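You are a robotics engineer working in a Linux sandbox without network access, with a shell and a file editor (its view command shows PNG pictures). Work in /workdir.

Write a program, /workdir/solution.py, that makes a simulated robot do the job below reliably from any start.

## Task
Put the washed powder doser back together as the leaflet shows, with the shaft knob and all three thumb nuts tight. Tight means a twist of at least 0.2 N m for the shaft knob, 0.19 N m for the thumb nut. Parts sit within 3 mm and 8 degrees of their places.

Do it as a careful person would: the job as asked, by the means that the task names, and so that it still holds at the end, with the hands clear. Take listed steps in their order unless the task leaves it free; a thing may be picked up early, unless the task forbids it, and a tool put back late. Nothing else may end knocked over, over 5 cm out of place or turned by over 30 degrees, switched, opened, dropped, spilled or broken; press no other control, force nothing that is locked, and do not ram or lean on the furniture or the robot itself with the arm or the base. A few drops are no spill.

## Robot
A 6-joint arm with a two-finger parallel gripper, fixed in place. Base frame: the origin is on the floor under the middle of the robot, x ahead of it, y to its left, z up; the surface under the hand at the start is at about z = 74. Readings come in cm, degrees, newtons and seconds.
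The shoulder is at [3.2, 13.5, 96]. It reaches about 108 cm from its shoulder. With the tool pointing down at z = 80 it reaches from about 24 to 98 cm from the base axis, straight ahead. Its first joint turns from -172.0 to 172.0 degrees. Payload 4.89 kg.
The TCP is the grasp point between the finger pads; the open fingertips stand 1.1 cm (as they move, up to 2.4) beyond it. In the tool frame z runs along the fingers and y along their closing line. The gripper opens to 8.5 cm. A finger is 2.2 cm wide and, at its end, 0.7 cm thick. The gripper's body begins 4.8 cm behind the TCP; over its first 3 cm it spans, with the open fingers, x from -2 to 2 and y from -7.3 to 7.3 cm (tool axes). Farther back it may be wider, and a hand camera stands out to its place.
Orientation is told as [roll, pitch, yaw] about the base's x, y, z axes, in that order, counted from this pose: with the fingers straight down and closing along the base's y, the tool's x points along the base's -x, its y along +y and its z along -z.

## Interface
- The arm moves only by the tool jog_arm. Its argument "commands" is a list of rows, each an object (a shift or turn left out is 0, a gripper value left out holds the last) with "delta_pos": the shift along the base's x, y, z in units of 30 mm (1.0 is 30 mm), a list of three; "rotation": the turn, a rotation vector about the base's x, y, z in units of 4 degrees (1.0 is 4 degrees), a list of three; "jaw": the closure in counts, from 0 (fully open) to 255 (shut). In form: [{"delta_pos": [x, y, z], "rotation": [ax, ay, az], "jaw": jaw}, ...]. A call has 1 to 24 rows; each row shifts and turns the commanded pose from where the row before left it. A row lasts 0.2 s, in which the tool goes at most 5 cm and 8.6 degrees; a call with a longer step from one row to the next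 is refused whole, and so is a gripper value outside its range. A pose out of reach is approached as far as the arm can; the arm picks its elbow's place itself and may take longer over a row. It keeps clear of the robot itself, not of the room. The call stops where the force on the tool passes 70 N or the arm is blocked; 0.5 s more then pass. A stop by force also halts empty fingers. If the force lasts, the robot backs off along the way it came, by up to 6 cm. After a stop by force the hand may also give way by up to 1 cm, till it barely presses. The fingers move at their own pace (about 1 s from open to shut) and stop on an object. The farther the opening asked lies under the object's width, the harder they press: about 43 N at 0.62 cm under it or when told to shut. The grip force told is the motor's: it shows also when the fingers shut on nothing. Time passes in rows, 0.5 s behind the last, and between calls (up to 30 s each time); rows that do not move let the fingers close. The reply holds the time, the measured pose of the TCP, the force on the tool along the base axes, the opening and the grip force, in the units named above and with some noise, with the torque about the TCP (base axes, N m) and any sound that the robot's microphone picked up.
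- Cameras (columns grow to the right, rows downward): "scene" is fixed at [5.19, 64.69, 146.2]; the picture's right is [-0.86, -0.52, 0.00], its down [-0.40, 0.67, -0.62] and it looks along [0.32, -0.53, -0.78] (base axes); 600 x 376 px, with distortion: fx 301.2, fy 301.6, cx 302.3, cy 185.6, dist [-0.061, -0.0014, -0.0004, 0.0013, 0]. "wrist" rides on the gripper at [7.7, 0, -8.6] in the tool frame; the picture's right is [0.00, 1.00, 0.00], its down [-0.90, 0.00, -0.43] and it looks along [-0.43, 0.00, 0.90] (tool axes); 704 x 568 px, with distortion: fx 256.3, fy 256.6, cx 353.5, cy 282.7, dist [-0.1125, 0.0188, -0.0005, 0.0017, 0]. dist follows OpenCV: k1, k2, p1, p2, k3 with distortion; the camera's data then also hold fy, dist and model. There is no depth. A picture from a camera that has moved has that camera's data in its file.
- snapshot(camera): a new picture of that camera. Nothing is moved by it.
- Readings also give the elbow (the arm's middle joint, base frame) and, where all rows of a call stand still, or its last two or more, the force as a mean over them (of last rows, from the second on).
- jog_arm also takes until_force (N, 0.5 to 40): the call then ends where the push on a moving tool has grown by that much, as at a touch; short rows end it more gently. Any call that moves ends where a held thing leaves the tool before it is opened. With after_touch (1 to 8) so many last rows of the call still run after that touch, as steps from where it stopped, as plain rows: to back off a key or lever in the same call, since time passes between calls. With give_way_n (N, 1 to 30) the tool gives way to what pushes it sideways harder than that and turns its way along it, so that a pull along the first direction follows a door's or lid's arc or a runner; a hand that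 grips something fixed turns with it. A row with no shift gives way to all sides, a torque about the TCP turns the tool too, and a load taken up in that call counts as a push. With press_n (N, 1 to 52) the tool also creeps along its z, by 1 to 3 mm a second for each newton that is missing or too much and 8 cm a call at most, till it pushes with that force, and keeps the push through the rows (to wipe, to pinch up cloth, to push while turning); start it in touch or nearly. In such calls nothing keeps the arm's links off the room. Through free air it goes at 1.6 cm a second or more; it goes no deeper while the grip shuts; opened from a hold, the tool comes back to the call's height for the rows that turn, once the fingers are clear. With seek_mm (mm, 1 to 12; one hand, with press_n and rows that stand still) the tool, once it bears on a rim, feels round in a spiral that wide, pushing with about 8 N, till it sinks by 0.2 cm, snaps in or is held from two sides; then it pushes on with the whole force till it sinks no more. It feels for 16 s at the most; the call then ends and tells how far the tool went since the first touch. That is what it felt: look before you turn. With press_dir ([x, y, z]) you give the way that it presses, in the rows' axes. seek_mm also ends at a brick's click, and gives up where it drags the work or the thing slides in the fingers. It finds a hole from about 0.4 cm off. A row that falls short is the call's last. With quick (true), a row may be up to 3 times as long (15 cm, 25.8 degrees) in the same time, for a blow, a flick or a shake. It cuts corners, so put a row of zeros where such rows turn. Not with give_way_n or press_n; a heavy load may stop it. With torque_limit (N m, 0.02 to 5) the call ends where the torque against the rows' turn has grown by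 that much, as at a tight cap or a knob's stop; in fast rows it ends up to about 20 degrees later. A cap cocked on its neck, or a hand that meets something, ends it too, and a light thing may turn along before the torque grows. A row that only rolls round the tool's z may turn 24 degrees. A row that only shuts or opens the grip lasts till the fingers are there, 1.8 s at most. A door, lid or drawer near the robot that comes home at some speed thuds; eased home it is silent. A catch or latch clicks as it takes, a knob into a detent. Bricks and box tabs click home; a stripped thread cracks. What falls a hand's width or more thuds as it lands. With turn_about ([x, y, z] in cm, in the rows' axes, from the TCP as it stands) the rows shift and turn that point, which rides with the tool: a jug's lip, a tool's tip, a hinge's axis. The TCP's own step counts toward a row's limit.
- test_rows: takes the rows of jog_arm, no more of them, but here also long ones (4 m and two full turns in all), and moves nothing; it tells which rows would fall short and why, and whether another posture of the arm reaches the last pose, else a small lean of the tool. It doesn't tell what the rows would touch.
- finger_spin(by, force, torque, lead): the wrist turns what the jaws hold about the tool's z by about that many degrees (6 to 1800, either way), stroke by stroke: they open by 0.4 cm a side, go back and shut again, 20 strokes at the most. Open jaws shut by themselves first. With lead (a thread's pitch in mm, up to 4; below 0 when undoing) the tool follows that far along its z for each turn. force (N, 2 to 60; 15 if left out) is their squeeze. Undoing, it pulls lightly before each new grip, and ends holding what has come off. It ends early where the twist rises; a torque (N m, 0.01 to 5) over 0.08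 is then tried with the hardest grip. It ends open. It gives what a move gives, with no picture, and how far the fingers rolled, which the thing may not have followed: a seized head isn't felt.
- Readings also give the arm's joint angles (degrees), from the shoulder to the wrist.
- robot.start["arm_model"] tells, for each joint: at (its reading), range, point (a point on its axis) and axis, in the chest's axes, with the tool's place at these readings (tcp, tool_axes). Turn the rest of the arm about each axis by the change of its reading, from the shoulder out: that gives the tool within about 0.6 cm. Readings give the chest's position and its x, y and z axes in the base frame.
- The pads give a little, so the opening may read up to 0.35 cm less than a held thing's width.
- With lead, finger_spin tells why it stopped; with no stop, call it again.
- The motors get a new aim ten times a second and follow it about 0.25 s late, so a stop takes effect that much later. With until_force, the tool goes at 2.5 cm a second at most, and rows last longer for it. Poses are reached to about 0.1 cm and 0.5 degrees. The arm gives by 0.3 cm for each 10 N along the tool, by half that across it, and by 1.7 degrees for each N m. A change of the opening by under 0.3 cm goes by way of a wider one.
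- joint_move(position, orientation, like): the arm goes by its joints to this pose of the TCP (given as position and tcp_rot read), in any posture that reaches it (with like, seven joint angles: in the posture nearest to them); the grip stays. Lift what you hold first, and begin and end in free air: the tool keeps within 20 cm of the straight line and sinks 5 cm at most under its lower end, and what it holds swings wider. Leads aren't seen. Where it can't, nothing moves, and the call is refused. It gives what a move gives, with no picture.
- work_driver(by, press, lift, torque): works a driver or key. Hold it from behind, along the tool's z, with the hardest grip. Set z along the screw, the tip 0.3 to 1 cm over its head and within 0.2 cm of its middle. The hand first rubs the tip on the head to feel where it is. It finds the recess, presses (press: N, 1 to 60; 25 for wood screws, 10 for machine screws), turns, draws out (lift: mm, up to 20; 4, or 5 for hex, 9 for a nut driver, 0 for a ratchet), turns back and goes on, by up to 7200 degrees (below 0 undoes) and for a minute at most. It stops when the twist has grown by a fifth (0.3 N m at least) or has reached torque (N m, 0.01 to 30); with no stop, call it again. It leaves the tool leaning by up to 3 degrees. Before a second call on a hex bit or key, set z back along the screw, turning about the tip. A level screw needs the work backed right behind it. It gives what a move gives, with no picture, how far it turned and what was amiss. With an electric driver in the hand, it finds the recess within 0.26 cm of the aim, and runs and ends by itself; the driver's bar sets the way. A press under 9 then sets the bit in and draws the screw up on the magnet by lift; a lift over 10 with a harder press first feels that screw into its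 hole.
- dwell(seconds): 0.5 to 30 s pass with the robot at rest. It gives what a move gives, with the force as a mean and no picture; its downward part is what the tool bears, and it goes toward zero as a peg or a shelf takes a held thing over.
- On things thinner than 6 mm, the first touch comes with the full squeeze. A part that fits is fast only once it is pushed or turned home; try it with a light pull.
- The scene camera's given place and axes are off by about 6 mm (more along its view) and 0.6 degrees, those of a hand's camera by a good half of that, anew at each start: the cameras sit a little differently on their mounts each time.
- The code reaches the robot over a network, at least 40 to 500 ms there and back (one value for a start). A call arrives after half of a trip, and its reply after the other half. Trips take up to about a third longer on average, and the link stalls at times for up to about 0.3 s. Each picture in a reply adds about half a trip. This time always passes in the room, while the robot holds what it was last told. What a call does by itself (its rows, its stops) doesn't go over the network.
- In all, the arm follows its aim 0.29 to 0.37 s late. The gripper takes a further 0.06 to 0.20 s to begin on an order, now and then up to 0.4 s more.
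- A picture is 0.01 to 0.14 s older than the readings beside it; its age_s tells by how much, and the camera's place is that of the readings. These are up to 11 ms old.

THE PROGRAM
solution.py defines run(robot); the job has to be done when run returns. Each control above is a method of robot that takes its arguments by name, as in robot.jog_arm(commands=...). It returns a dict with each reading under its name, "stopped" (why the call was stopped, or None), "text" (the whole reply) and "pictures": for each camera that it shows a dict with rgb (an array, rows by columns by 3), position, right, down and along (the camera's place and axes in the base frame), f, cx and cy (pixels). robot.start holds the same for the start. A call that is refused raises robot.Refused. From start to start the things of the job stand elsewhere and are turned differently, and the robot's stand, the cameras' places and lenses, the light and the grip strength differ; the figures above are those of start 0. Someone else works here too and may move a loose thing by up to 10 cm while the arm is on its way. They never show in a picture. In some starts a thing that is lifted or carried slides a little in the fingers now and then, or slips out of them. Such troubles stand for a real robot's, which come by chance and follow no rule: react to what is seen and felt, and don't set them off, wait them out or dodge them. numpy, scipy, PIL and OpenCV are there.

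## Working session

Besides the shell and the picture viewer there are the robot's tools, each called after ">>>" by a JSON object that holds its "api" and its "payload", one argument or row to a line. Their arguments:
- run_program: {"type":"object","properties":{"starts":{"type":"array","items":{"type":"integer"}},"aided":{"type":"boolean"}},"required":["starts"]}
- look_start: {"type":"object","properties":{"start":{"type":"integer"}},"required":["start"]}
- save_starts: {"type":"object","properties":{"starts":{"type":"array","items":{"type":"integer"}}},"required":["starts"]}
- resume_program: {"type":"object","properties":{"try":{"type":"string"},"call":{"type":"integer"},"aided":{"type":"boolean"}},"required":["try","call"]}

Start 0 reads:
time_s: 0.0
position: [49.2, 22.58, 113.09]
tcp_rot: [0.0, 0.0, 0.0]
ft_force: [0.3, -0.1, -0.1]
wrist_torque: [0.02, 0.01, -0.01]
width: 8.52
finger_force: 0.0
joint angles: [11.7, -3.1, 0.0, 94.8, 91.7, 90.0, 11.7]
elbow: [3.86, 0.17, 138.31]
chest position: [-0.0, -0.0, 96.0]
chest axes: [[1.0, 0.0, 0.0], [0.0, 1.0, 0.0], [0.0, 0.0, 1.0]]
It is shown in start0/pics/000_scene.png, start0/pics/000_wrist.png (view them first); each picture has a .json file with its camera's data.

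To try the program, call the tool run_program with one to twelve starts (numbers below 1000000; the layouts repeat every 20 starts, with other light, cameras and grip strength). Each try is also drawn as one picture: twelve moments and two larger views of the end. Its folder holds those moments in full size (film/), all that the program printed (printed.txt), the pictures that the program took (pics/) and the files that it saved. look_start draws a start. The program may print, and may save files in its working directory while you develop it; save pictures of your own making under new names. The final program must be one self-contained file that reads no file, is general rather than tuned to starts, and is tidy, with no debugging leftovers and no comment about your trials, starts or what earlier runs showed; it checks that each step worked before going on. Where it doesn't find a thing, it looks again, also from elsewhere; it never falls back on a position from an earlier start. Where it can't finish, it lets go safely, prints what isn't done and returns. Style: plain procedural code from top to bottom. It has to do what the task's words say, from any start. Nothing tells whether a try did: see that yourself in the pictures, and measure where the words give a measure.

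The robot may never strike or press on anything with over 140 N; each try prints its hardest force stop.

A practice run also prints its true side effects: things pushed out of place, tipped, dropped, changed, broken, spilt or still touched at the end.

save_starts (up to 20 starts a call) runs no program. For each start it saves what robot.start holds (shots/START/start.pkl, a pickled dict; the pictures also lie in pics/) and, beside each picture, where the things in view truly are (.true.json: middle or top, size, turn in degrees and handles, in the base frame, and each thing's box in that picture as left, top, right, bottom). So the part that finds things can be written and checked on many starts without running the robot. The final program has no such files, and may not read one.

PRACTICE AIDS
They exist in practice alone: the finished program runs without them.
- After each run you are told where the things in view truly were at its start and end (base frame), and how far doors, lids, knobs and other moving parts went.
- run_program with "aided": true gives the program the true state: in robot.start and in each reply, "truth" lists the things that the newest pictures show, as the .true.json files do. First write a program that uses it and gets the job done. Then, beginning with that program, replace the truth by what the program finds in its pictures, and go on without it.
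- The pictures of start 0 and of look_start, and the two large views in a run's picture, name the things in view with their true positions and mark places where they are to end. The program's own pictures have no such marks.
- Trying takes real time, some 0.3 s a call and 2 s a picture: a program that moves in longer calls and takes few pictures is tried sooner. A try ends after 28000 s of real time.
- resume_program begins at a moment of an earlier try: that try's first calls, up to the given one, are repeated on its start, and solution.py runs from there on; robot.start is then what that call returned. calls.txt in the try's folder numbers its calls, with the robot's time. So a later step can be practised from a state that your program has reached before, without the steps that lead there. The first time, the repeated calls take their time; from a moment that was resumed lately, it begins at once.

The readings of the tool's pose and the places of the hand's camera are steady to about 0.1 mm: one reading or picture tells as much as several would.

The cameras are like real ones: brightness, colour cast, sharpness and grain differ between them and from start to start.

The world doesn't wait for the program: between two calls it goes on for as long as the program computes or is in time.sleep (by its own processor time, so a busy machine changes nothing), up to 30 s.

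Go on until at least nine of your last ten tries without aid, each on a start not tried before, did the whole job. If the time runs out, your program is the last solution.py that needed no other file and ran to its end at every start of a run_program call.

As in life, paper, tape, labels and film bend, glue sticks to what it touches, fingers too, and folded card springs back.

```bash
cd /workdir; ls -laR . | head -50; cat start0/pics/*.json; nproc; free -g; python3 -c "import numpy, scipy, cv2, PIL, sys; print(sys.version, numpy.__version__, scipy.__version__, cv2.__version__, PIL.__version__)"; pip list 2>/dev/null
```

```text
.:
total 16
drwxr-xr-x  4 agent agent 4096 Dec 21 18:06 .
drwxr-xr-x 22 root  root  4096 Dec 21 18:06 ..
drwxr-xr-x  2 agent agent 4096 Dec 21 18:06 pics
drwxr-xr-x  3 agent agent 4096 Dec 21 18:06 start0

./pics:
total 8
drwxr-xr-x 2 agent agent 4096 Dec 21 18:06 .
drwxr-xr-x 4 agent agent 4096 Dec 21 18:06 ..

./start0:
total 12
drwxr-xr-x 3 agent agent 4096 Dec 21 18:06 .
drwxr-xr-x 4 agent agent 4096 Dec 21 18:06 ..
drwxr-xr-x 2 agent agent 4096 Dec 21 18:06 pics

./start0/pics:
total 836
drwxr-xr-x 2 agent agent   4096 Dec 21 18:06 .
drwxr-xr-x 3 agent agent   4096 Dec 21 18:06 ..
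-rw-r--r-- 1 agent agent    272 Jan  1  1970 000_scene.json
-rw-r--r-- 1 agent agent 329019 Jan  1  1970 000_scene.png
-rw-r--r-- 1 agent agent    273 Jan  1  1970 000_wrist.json
-rw-r--r-- 1 agent agent 504169 Jan  1  1970 000_wrist.png
{"position": [5.19, 64.69, 146.2], "right": [-0.8566, -0.5159, 0.0], "down": [-0.4039, 0.6706, -0.6222], "along": [0.321, -0.533, -0.7828], "f": 301.2, "cx": 302.3, "cy": 185.6, "fy": 301.6, "dist": [-0.061, -0.0014, -0.0004, 0.0013, 0], "model": "radial", "age_s": 0.019}{"position": [41.59, 22.65, 121.67], "right": [-0.002, 1.0, -0.0012], "down": [0.9029, 0.0023, 0.4299], "along": [0.4299, -0.0002, -0.9029], "f": 256.3, "cx": 353.5, "cy": 282.7, "fy": 256.6, "dist": [-0.1125, 0.0188, -0.0005, 0.0017, 0], "model": "radial", "age_s": 0.031}2
               total        used        free      shared  buff/cache   available
Mem:               3           0           3           0           0           3
Swap:              0           0           0
3.13.15 (main, Aug  5 2026, 12:25:43) [GCC 15.3.0] 2.3.5 1.16.1 4.12.0 12.3.0
```

View /workdir/start0/pics/000_scene.png

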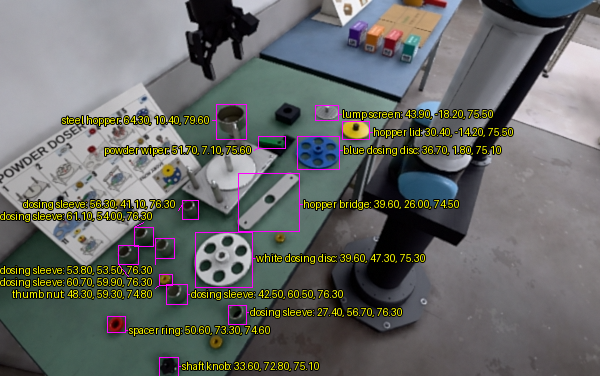

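View /workdir/start0/pics/000_wrist.png

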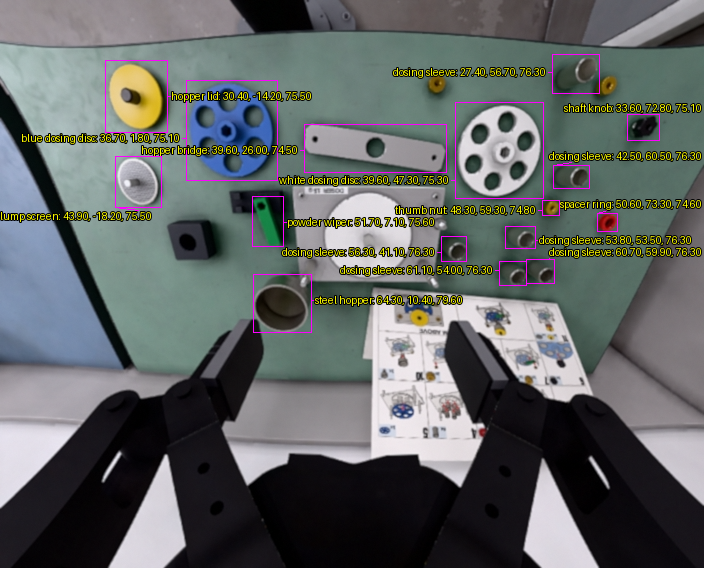

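>>> {"api": "save_starts", "payload": {
  "starts": [0,1,2,3,4,5,6,7,8,9,10,11,12,13,14,15,16,17,18,19]
}}

```text
shots/0: start.pkl, pics/000_scene.true.json, pics/000_wrist.true.json
shots/1: start.pkl, pics/000_scene.true.json, pics/000_wrist.true.json
shots/2: start.pkl, pics/000_scene.true.json, pics/000_wrist.true.json
shots/3: start.pkl, pics/000_scene.true.json, pics/000_wrist.true.json
shots/4: start.pkl, pics/000_scene.true.json, pics/000_wrist.true.json
shots/5: start.pkl, pics/000_scene.true.json, pics/000_wrist.true.json
shots/6: start.pkl, pics/000_scene.true.json, pics/000_wrist.true.json
shots/7: start.pkl, pics/000_scene.true.json, pics/000_wrist.true.json
shots/8: start.pkl, pics/000_scene.true.json, pics/000_wrist.true.json
shots/9: start.pkl, pics/000_scene.true.json, pics/000_wrist.true.json
shots/10: start.pkl, pics/000_scene.true.json, pics/000_wrist.true.json
shots/11: start.pkl, pics/000_scene.true.json, pics/000_wrist.true.json
shots/12: start.pkl, pics/000_scene.true.json, pics/000_wrist.true.json
shots/13: start.pkl, pics/000_scene.true.json, pics/000_wrist.true.json
shots/14: start.pkl, pics/000_scene.true.json, pics/000_wrist.true.json
shots/15: start.pkl, pics/000_scene.true.json, pics/000_wrist.true.json
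shots/16: start.pkl, pics/000_scene.true.json, pics/000_wrist.true.json
shots/17: start.pkl, pics/000_scene.true.json, pics/000_wrist.true.json
shots/18: start.pkl, pics/000_scene.true.json, pics/000_wrist.true.json
shots/19: start.pkl, pics/000_scene.true.json, pics/000_wrist.true.json
```

>>> {"api": "look_start", "payload": {
  "start": 1
}}

```text
time_s: 0.0
position: [25.89, -41.66, 111.35]
tcp_rot: [0.0, 0.0, 0.0]
ft_force: [0.4, 0.1, -0.2]
wrist_torque: [-0.03, 0.0, 0.01]
width: 8.51
finger_force: 0.1
joint angles: [-81.3, -6.7, 0.0, 100.5, 93.9, 90.0, -81.3]
elbow: [5.84, 4.89, 138.22]
chest position: [-0.02, 0.0, 96.0]
chest axes: [[1.0, 0.0, 0.0], [0.0, 1.0, 0.0], [0.0, 0.0, 1.0]]
pictures: runs/002_start1/pics/000_scene.png, runs/002_start1/pics/000_wrist.png
```

```bash
cd /workdir; ls -R shots/0 runs; cat shots/0/pics/000_scene.true.json; echo; cat shots/0/pics/000_wrist.true.json; python3 -c "
import pickle
s=pickle.load(open('shots/0/start.pkl','rb'))
for k,v in s.items():
    if k!='pictures': print(k,v)
for k,v in s['pictures'].items():
    print(k,{a:(b if a!='rgb' else b.shape) for a,b in v.items()})
"
```

```text
runs:
002_start1

runs/002_start1:
pics

runs/002_start1/pics:
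000_scene.json
000_scene.png
000_wrist.json
000_wrist.png

shots/0:
pics
start.pkl

shots/0/pics:
000_scene.json
000_scene.png
000_scene.true.json
000_wrist.json
000_wrist.png
000_wrist.true.json
{"time_s": 0.0, "things": [{"name": "white dosing disc", "centre": [39.6, 47.3, 75.3], "size": [14.4, 14.4, 2.6], "yaw": -94.0, "tilt": 0, "foot_top_z": [74.0, 76.6], "box": [195, 232, 252, 287]}, {"name": "blue dosing disc", "centre": [36.7, 1.8, 75.1], "size": [14.4, 14.4, 2.2], "yaw": 87.0, "tilt": 0, "foot_top_z": [74.0, 76.2], "box": [297, 136, 339, 169]}, {"name": "dosing sleeve", "centre": [27.4, 56.7, 76.3], "size": [3.2, 3.2, 4.6], "yaw": 74.0, "tilt": 0, "foot_top_z": [74.0, 78.6], "box": [228, 305, 246, 324]}, {"name": "dosing sleeve", "centre": [42.5, 60.5, 76.3], "size": [3.2, 3.2, 4.6], "yaw": 53.0, "tilt": 0, "foot_top_z": [74.0, 78.6], "box": [166, 284, 187, 304]}, {"name": "dosing sleeve", "centre": [61.1, 54.0, 76.3], "size": [3.2, 3.2, 4.6], "yaw": -167.0, "tilt": 0, "foot_top_z": [74.0, 78.6], "box": [134, 227, 153, 246]}, {"name": "dosing sleeve", "centre": [53.8, 53.5, 76.3], "size": [3.2, 3.2, 4.6], "yaw": -54.0, "tilt": 0, "foot_top_z": [74.0, 78.6], "box": [155, 238, 174, 258]}, {"name": "dosing sleeve", "centre": [56.3, 41.1, 76.3], "size": [3.2, 3.2, 4.6], "yaw": 133.0, "tilt": 0, "foot_top_z": [74.0, 78.6], "box": [182, 200, 198, 219]}, {"name": "dosing sleeve", "centre": [60.7, 59.9, 76.3], "size": [3.2, 3.2, 4.6], "yaw": -114.0, "tilt": 0, "foot_top_z": [74.0, 78.6], "box": [118, 245, 138, 264]}, {"name": "spacer ring", "centre": [50.6, 73.3, 74.6], "size": [3.2, 3.0, 1.2], "yaw": 169.0, "tilt": 0, "foot_top_z": [74.0, 75.2], "box": [107, 316, 125, 332]}, {"name": "powder wiper", "centre": [51.7, 7.1, 75.6], "size": [8.7, 2.2, 2.4], "yaw": 11.0, "tilt":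 5, "foot_top_z": [74.0, 77.2], "box": [258, 136, 285, 148]}, {"name": "hopper bridge", "centre": [39.6, 26.0, 74.5], "size": [23.2, 4.4, 1.0], "yaw": -98.0, "tilt": 0, "foot_top_z": [74.0, 75.0], "box": [238, 173, 299, 231]}, {"name": "steel hopper", "centre": [64.3, 10.4, 79.6], "size": [9.2, 9.2, 11.3], "yaw": -153.0, "tilt": 0, "foot_top_z": [74.0, 85.3], "box": [216, 104, 246, 139]}, {"name": "lump screen", "centre": [43.9, -18.2, 75.5], "size": [8.4, 8.4, 3.0], "yaw": -1.0, "tilt": 0, "foot_top_z": [74.0, 77.0], "box": [315, 105, 338, 120]}, {"name": "hopper lid", "centre": [30.4, -14.2, 75.5], "size": [9.4, 9.4, 3.1], "yaw": 2.0, "tilt": 0, "foot_top_z": [74.0, 77.1], "box": [342, 121, 369, 139]}, {"name": "shaft knob", "centre": [33.6, 72.8, 75.1], "size": [3.4, 3.2, 2.2], "yaw": 75.0, "tilt": 0, "foot_top_z": [74.0, 76.2], "box": [159, 357, 178, 376]}, {"name": "thumb nut", "centre": [48.3, 59.3, 74.8], "size": [2.5, 2.4, 1.6], "yaw": 4.0, "tilt": 0, "foot_top_z": [74.0, 75.6], "box": [159, 274, 172, 285]}]}
{"time_s": 0.0, "things": [{"name": "white dosing disc", "centre": [39.6, 47.3, 75.3], "size": [14.4, 14.4, 2.6], "yaw": -94.0, "tilt": 0, "foot_top_z": [74.0, 76.6], "box": [455, 102, 543, 198]}, {"name": "blue dosing disc", "centre": [36.7, 1.8, 75.1], "size": [14.4, 14.4, 2.2], "yaw": 87.0, "tilt": 0, "foot_top_z": [74.0, 76.2], "box": [186, 80, 277, 180]}, {"name": "dosing sleeve", "centre": [27.4, 56.7, 76.3], "size": [3.2, 3.2, 4.6], "yaw": 74.0, "tilt": 0, "foot_top_z": [74.0, 78.6], "box": [552, 54, 599, 93]}, {"name": "dosing sleeve", "centre": [42.5, 60.5, 76.3], "size": [3.2, 3.2, 4.6], "yaw": 53.0, "tilt": 0, "foot_top_z": [74.0, 78.6], "box": [553, 165, 589, 188]}, {"name": "dosing sleeve", "centre": [61.1, 54.0, 76.3], "size": [3.2, 3.2, 4.6],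 "yaw": -167.0, "tilt": 0, "foot_top_z": [74.0, 78.6], "box": [499, 261, 526, 285]}, {"name": "dosing sleeve", "centre": [53.8, 53.5, 76.3], "size": [3.2, 3.2, 4.6], "yaw": -54.0, "tilt": 0, "foot_top_z": [74.0, 78.6], "box": [505, 226, 535, 248]}, {"name": "dosing sleeve", "centre": [56.3, 41.1, 76.3], "size": [3.2, 3.2, 4.6], "yaw": 133.0, "tilt": 0, "foot_top_z": [74.0, 78.6], "box": [441, 236, 466, 261]}, {"name": "dosing sleeve", "centre": [60.7, 59.9, 76.3], "size": [3.2, 3.2, 4.6], "yaw": -114.0, "tilt": 0, "foot_top_z": [74.0, 78.6], "box": [526, 259, 554, 283]}, {"name": "spacer ring", "centre": [50.6, 73.3, 74.6], "size": [3.2, 3.0, 1.2], "yaw": 169.0, "tilt": 0, "foot_top_z": [74.0, 75.2], "box": [597, 213, 617, 231]}, {"name": "powder wiper", "centre": [51.7, 7.1, 75.6], "size": [8.7, 2.2, 2.4], "yaw": 11.0, "tilt": 5, "foot_top_z": [74.0, 77.2], "box": [252, 196, 283, 246]}, {"name": "hopper bridge", "centre": [39.6, 26.0, 74.5], "size": [23.2, 4.4, 1.0], "yaw": -98.0, "tilt": 0, "foot_top_z": [74.0, 75.0], "box": [304, 124, 446, 172]}, {"name": "steel hopper", "centre": [64.3, 10.4, 79.6], "size": [9.2, 9.2, 11.3], "yaw": -153.0, "tilt": 0, "foot_top_z": [74.0, 85.3], "box": [253, 274, 311, 332]}, {"name": "lump screen", "centre": [43.9, -18.2, 75.5], "size": [8.4, 8.4, 3.0], "yaw": -1.0, "tilt": 0, "foot_top_z": [74.0, 77.0], "box": [115, 156, 161, 207]}, {"name": "hopper lid", "centre": [30.4, -14.2, 75.5], "size": [9.4, 9.4, 3.1], "yaw": 2.0, "tilt": 0, "foot_top_z": [74.0, 77.1], "box": [105, 60, 167, 132]}, {"name": "shaft knob", "centre": [33.6, 72.8, 75.1], "size": [3.4, 3.2, 2.2], "yaw": 75.0, "tilt": 0, "foot_top_z": [74.0, 76.2], "box": [627, 114, 659, 140]}, {"name": "thumb nut", "centre": [48.3, 59.3, 74.8], "size": [2.5, 2.4, 1.6], "yaw": 4.0,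 "tilt": 0, "foot_top_z": [74.0, 75.6], "box": [542, 200, 559, 215]}]}stopped None
text time_s: 0.0
position: [49.2, 22.58, 113.09]
tcp_rot: [0.0, 0.0, 0.0]
ft_force: [0.3, -0.1, -0.1]
wrist_torque: [0.02, 0.01, -0.01]
width: 8.52
finger_force: 0.0
joint angles: [11.7, -3.1, 0.0, 94.8, 91.7, 90.0, 11.7]
elbow: [3.86, 0.17, 138.31]
chest position: [-0.0, -0.0, 96.0]
chest axes: [[1.0, 0.0, 0.0], [0.0, 1.0, 0.0], [0.0, 0.0, 1.0]]
time_s 0.0
position [49.2, 22.58, 113.09]
tcp_rot [0.0, 0.0, 0.0]
ft_force [0.3, -0.1, -0.1]
wrist_torque [0.02, 0.01, -0.01]
width 8.52
finger_force 0.0
joint angles [11.7, -3.1, 0.0, 94.8, 91.7, 90.0, 11.7]
elbow [3.86, 0.17, 138.31]
chest position [-0.0, -0.0, 96.0]
chest axes [[1.0, 0.0, 0.0], [0.0, 1.0, 0.0], [0.0, 0.0, 1.0]]
arm_model {'at': [11.68, -3.09, 0.0, 94.77, 91.72, 90.02, 11.65], 'range': [[-170.0, 170.0], [-95.0, 112.0], [0.0, 0.0], [2.0, 164.0], [-66.0, 273.0], [-170.0, 170.0], [-175.0, 175.0]], 'point': [[6.0, 0.0, 0.0], [3.21, 13.51, 0.0], [3.21, 13.51, 0.0], [3.61, 0.22, 42.44], [41.98, 8.15, 41.29], [39.41, 20.59, 41.29], [49.21, 22.61, 31.3]], 'axis': [[0.0, 0.0, 1.0], [-0.2024, 0.9793, 0.0], [0.0, 0.0, 0.0], [-0.2024, 0.9793, 0.0], [0.2024, -0.9793, 0.0], [-0.9793, -0.2024, -0.0007], [0.0008, -0.0002, -1.0]], 'slides': [False, False, False, False, False, False, False], 'tcp': [49.22, 22.61, 17.09], 'tool_axes': [[-1.0, -0.0005, -0.0008], [-0.0005, 1.0, -0.0002], [0.0008, -0.0002, -1.0]]}
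scene {'position': array([  5.19,  64.69, 146.2 ]), 'right': array([-0.8566, -0.5159,  0.    ]), 'down': array([-0.4039,  0.6706, -0.6222]), 'along': array([ 0.321 , -0.533 , -0.7828]), 'f': 301.2, 'cx': 302.3, 'cy': 185.6, 'fy': 301.6, 'dist': array([-0.061 , -0.0014, -0.0004,  0.0013,  0.    ]), 'model': 'radial', 'age_s': 0.019, 'rgb': (376, 600, 3)}
wrist {'position': array([ 41.59,  22.65, 121.67]), 'right': array([-0.002 ,  1.    , -0.0012]), 'down': array([0.9029, 0.0023, 0.4299]), 'along': array([ 4.299e-01, -2.000e-04, -9.029e-01]), 'f': 256.3, 'cx': 353.5, 'cy': 282.7, 'fy': 256.6, 'dist': array([-0.1125,  0.0188, -0.0005,  0.0017,  0.    ]), 'model': 'radial', 'age_s': 0.031, 'rgb': (568, 704, 3)}
```

View /workdir/runs/002_start1/pics/000_scene.png

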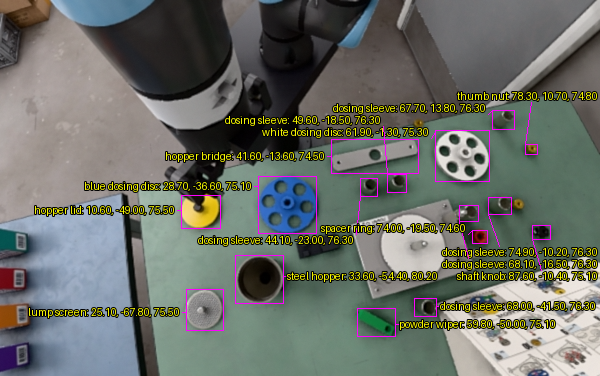

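View /workdir/runs/002_start1/pics/000_wrist.png

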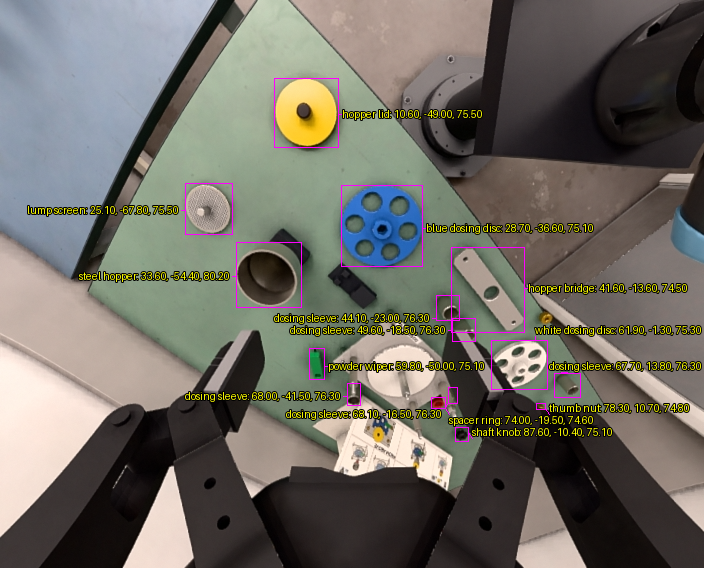

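```bash
cd /workdir; mkdir -p tmp; cat > tmp/mont.py <<'E'
import pickle, numpy as np, cv2, json
for cam in ['scene','wrist']:
    for g in range(0,20,10 if cam=='scene' else 5):
        pass
ims=[pickle.load(open(f'shots/{i}/start.pkl','rb')) for i in range(20)]
for i,s in enumerate(ims):
    print(i,s['position'],s['tcp_rot'],s['joint angles'],s['chest position'],s['pictures']['scene']['position'],s['pictures']['scene']['rgb'].shape,s['pictures']['wrist']['rgb'].shape,s['pictures']['wrist']['f'],s['pictures']['wrist']['dist'])
def sheet(cam,idx,cols,name):
    L=[]
    for i in idx:
        im=ims[i]['pictures'][cam]['rgb'][:,:,::-1].copy()
        cv2.putText(im,str(i),(5,25),0,1,(0,0,255),2)
        L.append(im)
    while len(L)%cols: L.append(np.zeros_like(L[0]))
    cv2.imwrite(name,np.vstack([np.hstack(L[k:k+cols]) for k in range(0,len(L),cols)]))
sheet('scene',range(0,12),3,'tmp/sc0.png')
sheet('scene',range(12,20),3,'tmp/sc1.png')
sheet('wrist',range(0,6),3,'tmp/wr0.png')
sheet('wrist',range(6,12),3,'tmp/wr1.png')
E
python3 tmp/mont.py
```

```text
0 [49.2, 22.58, 113.09] [0.0, 0.0, 0.0] [11.7, -3.1, 0.0, 94.8, 91.7, 90.0, 11.7] [-0.0, -0.0, 96.0] [  5.19  64.69 146.2 ] (376, 600, 3) (568, 704, 3) 256.3 [-0.1125  0.0188 -0.0005  0.0017  0.    ]
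1 [25.89, -41.66, 111.35] [0.0, 0.0, 0.0] [-81.3, -6.7, 0.0, 100.5, 93.9, 90.0, -81.3] [-0.02, 0.0, 96.0] [ 39.91 -49.85 146.09] (376, 600, 3) (568, 704, 3) 256.3 [-0.1125  0.0188 -0.0005  0.0017  0.    ]
2 [50.67, 20.11, 111.92] [0.0, 0.0, 0.0] [8.4, -2.7, 0.0, 96.1, 93.4, 90.0, 8.3] [-0.0, 0.0, 95.99] [ 40.14  49.55 130.3 ] (376, 600, 3) (568, 704, 3) 256.3 [-0.1125  0.0188 -0.0005  0.0017  0.    ]
3 [55.56, -7.39, 109.78] [0.0, 0.0, 0.0] [-24.0, -0.9, 0.0, 97.5, 96.6, 90.0, -24.0] [-0.0, 0.0, 96.0] [ 22.11 -64.67 146.22] (376, 600, 3) (568, 704, 3) 256.3 [-0.1125  0.0188 -0.0005  0.0017  0.    ]
4 [41.49, 33.22, 110.6] [0.0, 0.0, 0.0] [27.1, -3.1, 0.0, 98.4, 95.3, 90.0, 27.1] [-0.01, 0.0, 96.0] [  5.27  49.83 146.21] (376, 600, 3) (568, 704, 3) 256.3 [-0.1125  0.0188 -0.0005  0.0017  0.    ]
5 [57.07, 8.45, 113.23] [0.1, -0.1, 0.0] [-5.6, 1.0, 0.0, 90.5, 91.6, 89.9, -5.6] [0.0, -0.0, 96.0] [ 40.06 -64.63 146.2 ] (376, 600, 3) (568, 704, 3) 256.3 [-0.1125  0.0188 -0.0005  0.0017  0.    ]
6 [48.51, -11.15, 107.87] [0.0, 0.0, 0.0] [-32.4, -9.3, 0.0, 107.9, 98.6, 90.0, -32.4] [0.01, 0.01, 95.99] [ 39.85  64.52 146.33] (376, 600, 3) (568, 704, 3) 256.3 [-0.1125  0.0188 -0.0005  0.0017  0.    ]
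7 [59.02, -18.56, 107.52] [0.0, 0.0, 0.0] [-33.1, 7.9, 0.0, 91.4, 99.3, 90.0, -33.1] [-0.01, 0.01, 96.0] [ 39.94 -64.71 130.15] (376, 600, 3) (568, 704, 3) 256.3 [-0.1125  0.0188 -0.0005  0.0017  0.    ]
8 [44.48, -30.27, 112.75] [0.0, 0.0, 0.0] [-54.1, -2.8, 0.0, 95.0, 92.2, 90.0, -54.1] [0.02, 0.01, 95.98] [ 40.18  49.58 146.33] (376, 600, 3) (568, 704, 3) 256.3 [-0.1125  0.0188 -0.0005  0.0017  0.    ]
9 [29.82, -42.16, 113.31] [0.0, 0.0, 0.0] [-76.6, -3.6, 0.0, 94.9, 91.3, 90.0, -76.6] [0.01, 0.01, 96.0] [ 39.91 -64.73 130.14] (376, 600, 3) (568, 704, 3) 256.3 [-0.1125  0.0188 -0.0005  0.0017  0.    ]
10 [55.34, -22.82, 114.52] [0.0, 0.0, 0.0] [-39.1, 4.7, 0.0, 84.8, 89.5, 90.0, -39.1] [-0.02, -0.0, 95.99] [ 39.95  49.6  146.28] (376, 600, 3) (568, 704, 3) 256.3 [-0.1125  0.0188 -0.0005  0.0017  0.    ]
11 [36.65, -38.83, 111.43] [0.0, 0.0, 0.0] [-67.4, -2.0, 0.0, 96.2, 94.2, 90.0, -67.4] [0.0, 0.01, 95.99] [ 39.86 -64.65 130.2 ] (376, 600, 3) (568, 704, 3) 256.3 [-0.1125  0.0188 -0.0005  0.0017  0.    ]
12 [39.18, 19.94, 114.5] [0.0, -0.1, 0.0] [10.8, -17.6, 0.0, 104.4, 86.9, 90.0, 10.8] [0.01, -0.0, 96.02] [ 22.39  49.9  130.21] (376, 600, 3) (568, 704, 3) 256.3 [-0.1125  0.0188 -0.0005  0.0017  0.    ]
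13 [56.33, -6.69, 113.24] [0.0, 0.0, 0.0] [-22.9, -0.3, 0.0, 91.8, 91.5, 90.0, -22.8] [-0.01, 0.0, 96.0] [ 22.34  49.66 146.31] (376, 600, 3) (568, 704, 3) 256.3 [-0.1125  0.0188 -0.0005  0.0017  0.    ]
14 [58.1, -23.39, 111.57] [0.0, 0.0, 0.0] [-37.7, 8.6, 0.0, 84.7, 93.3, 90.0, -37.7] [-0.01, -0.0, 96.02] [  5.17 -49.78 146.18] (376, 600, 3) (568, 704, 3) 256.3 [-0.1125  0.0188 -0.0005  0.0017  0.    ]
15 [52.16, 20.46, 104.19] [0.0, 0.0, 0.0] [8.5, 1.1, 0.0, 103.8, 104.9, 90.0, 8.5] [-0.02, -0.0, 96.0] [ 40.22 -64.77 145.9 ] (376, 600, 3) (568, 704, 3) 256.3 [-0.1125  0.0188 -0.0005  0.0017  0.    ]
16 [32.04, -37.05, 107.75] [0.0, 0.0, 0.0] [-72.1, -7.4, 0.0, 106.5, 99.1, 90.0, -72.1] [0.02, 0.01, 96.0] [ 40.16  49.61 146.29] (376, 600, 3) (568, 704, 3) 256.3 [-0.1125  0.0188 -0.0005  0.0017  0.    ]
17 [49.61, 25.06, 104.67] [0.0, 0.0, 0.0] [14.4, 0.6, 0.0, 103.6, 104.2, 90.0, 14.4] [-0.02, -0.0, 95.99] [ 40.15 -64.76 146.13] (376, 600, 3) (568, 704, 3) 256.3 [-0.1125  0.0188 -0.0005  0.0017  0.    ]
18 [0.86, -56.02, 113.81] [0.0, 0.0, 0.0] [-109.0, 7.4, 0.0, 82.8, 90.2, 90.0, -109.0] [0.0, 0.01, 96.0] [  5.16 -65.   146.08] (376, 600, 3) (568, 704, 3) 256.3 [-0.1125  0.0188 -0.0005  0.0017  0.    ]
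19 [25.96, -36.24, 113.79] [0.0, 0.0, 0.0] [-80.1, -13.7, 0.0, 102.7, 89.0, 90.0, -80.1] [-0.0, -0.0, 96.01] [ 39.94 -64.8  146.1 ] (376, 600, 3) (568, 704, 3) 256.3 [-0.1125  0.0188 -0.0005  0.0017  0.    ]
```

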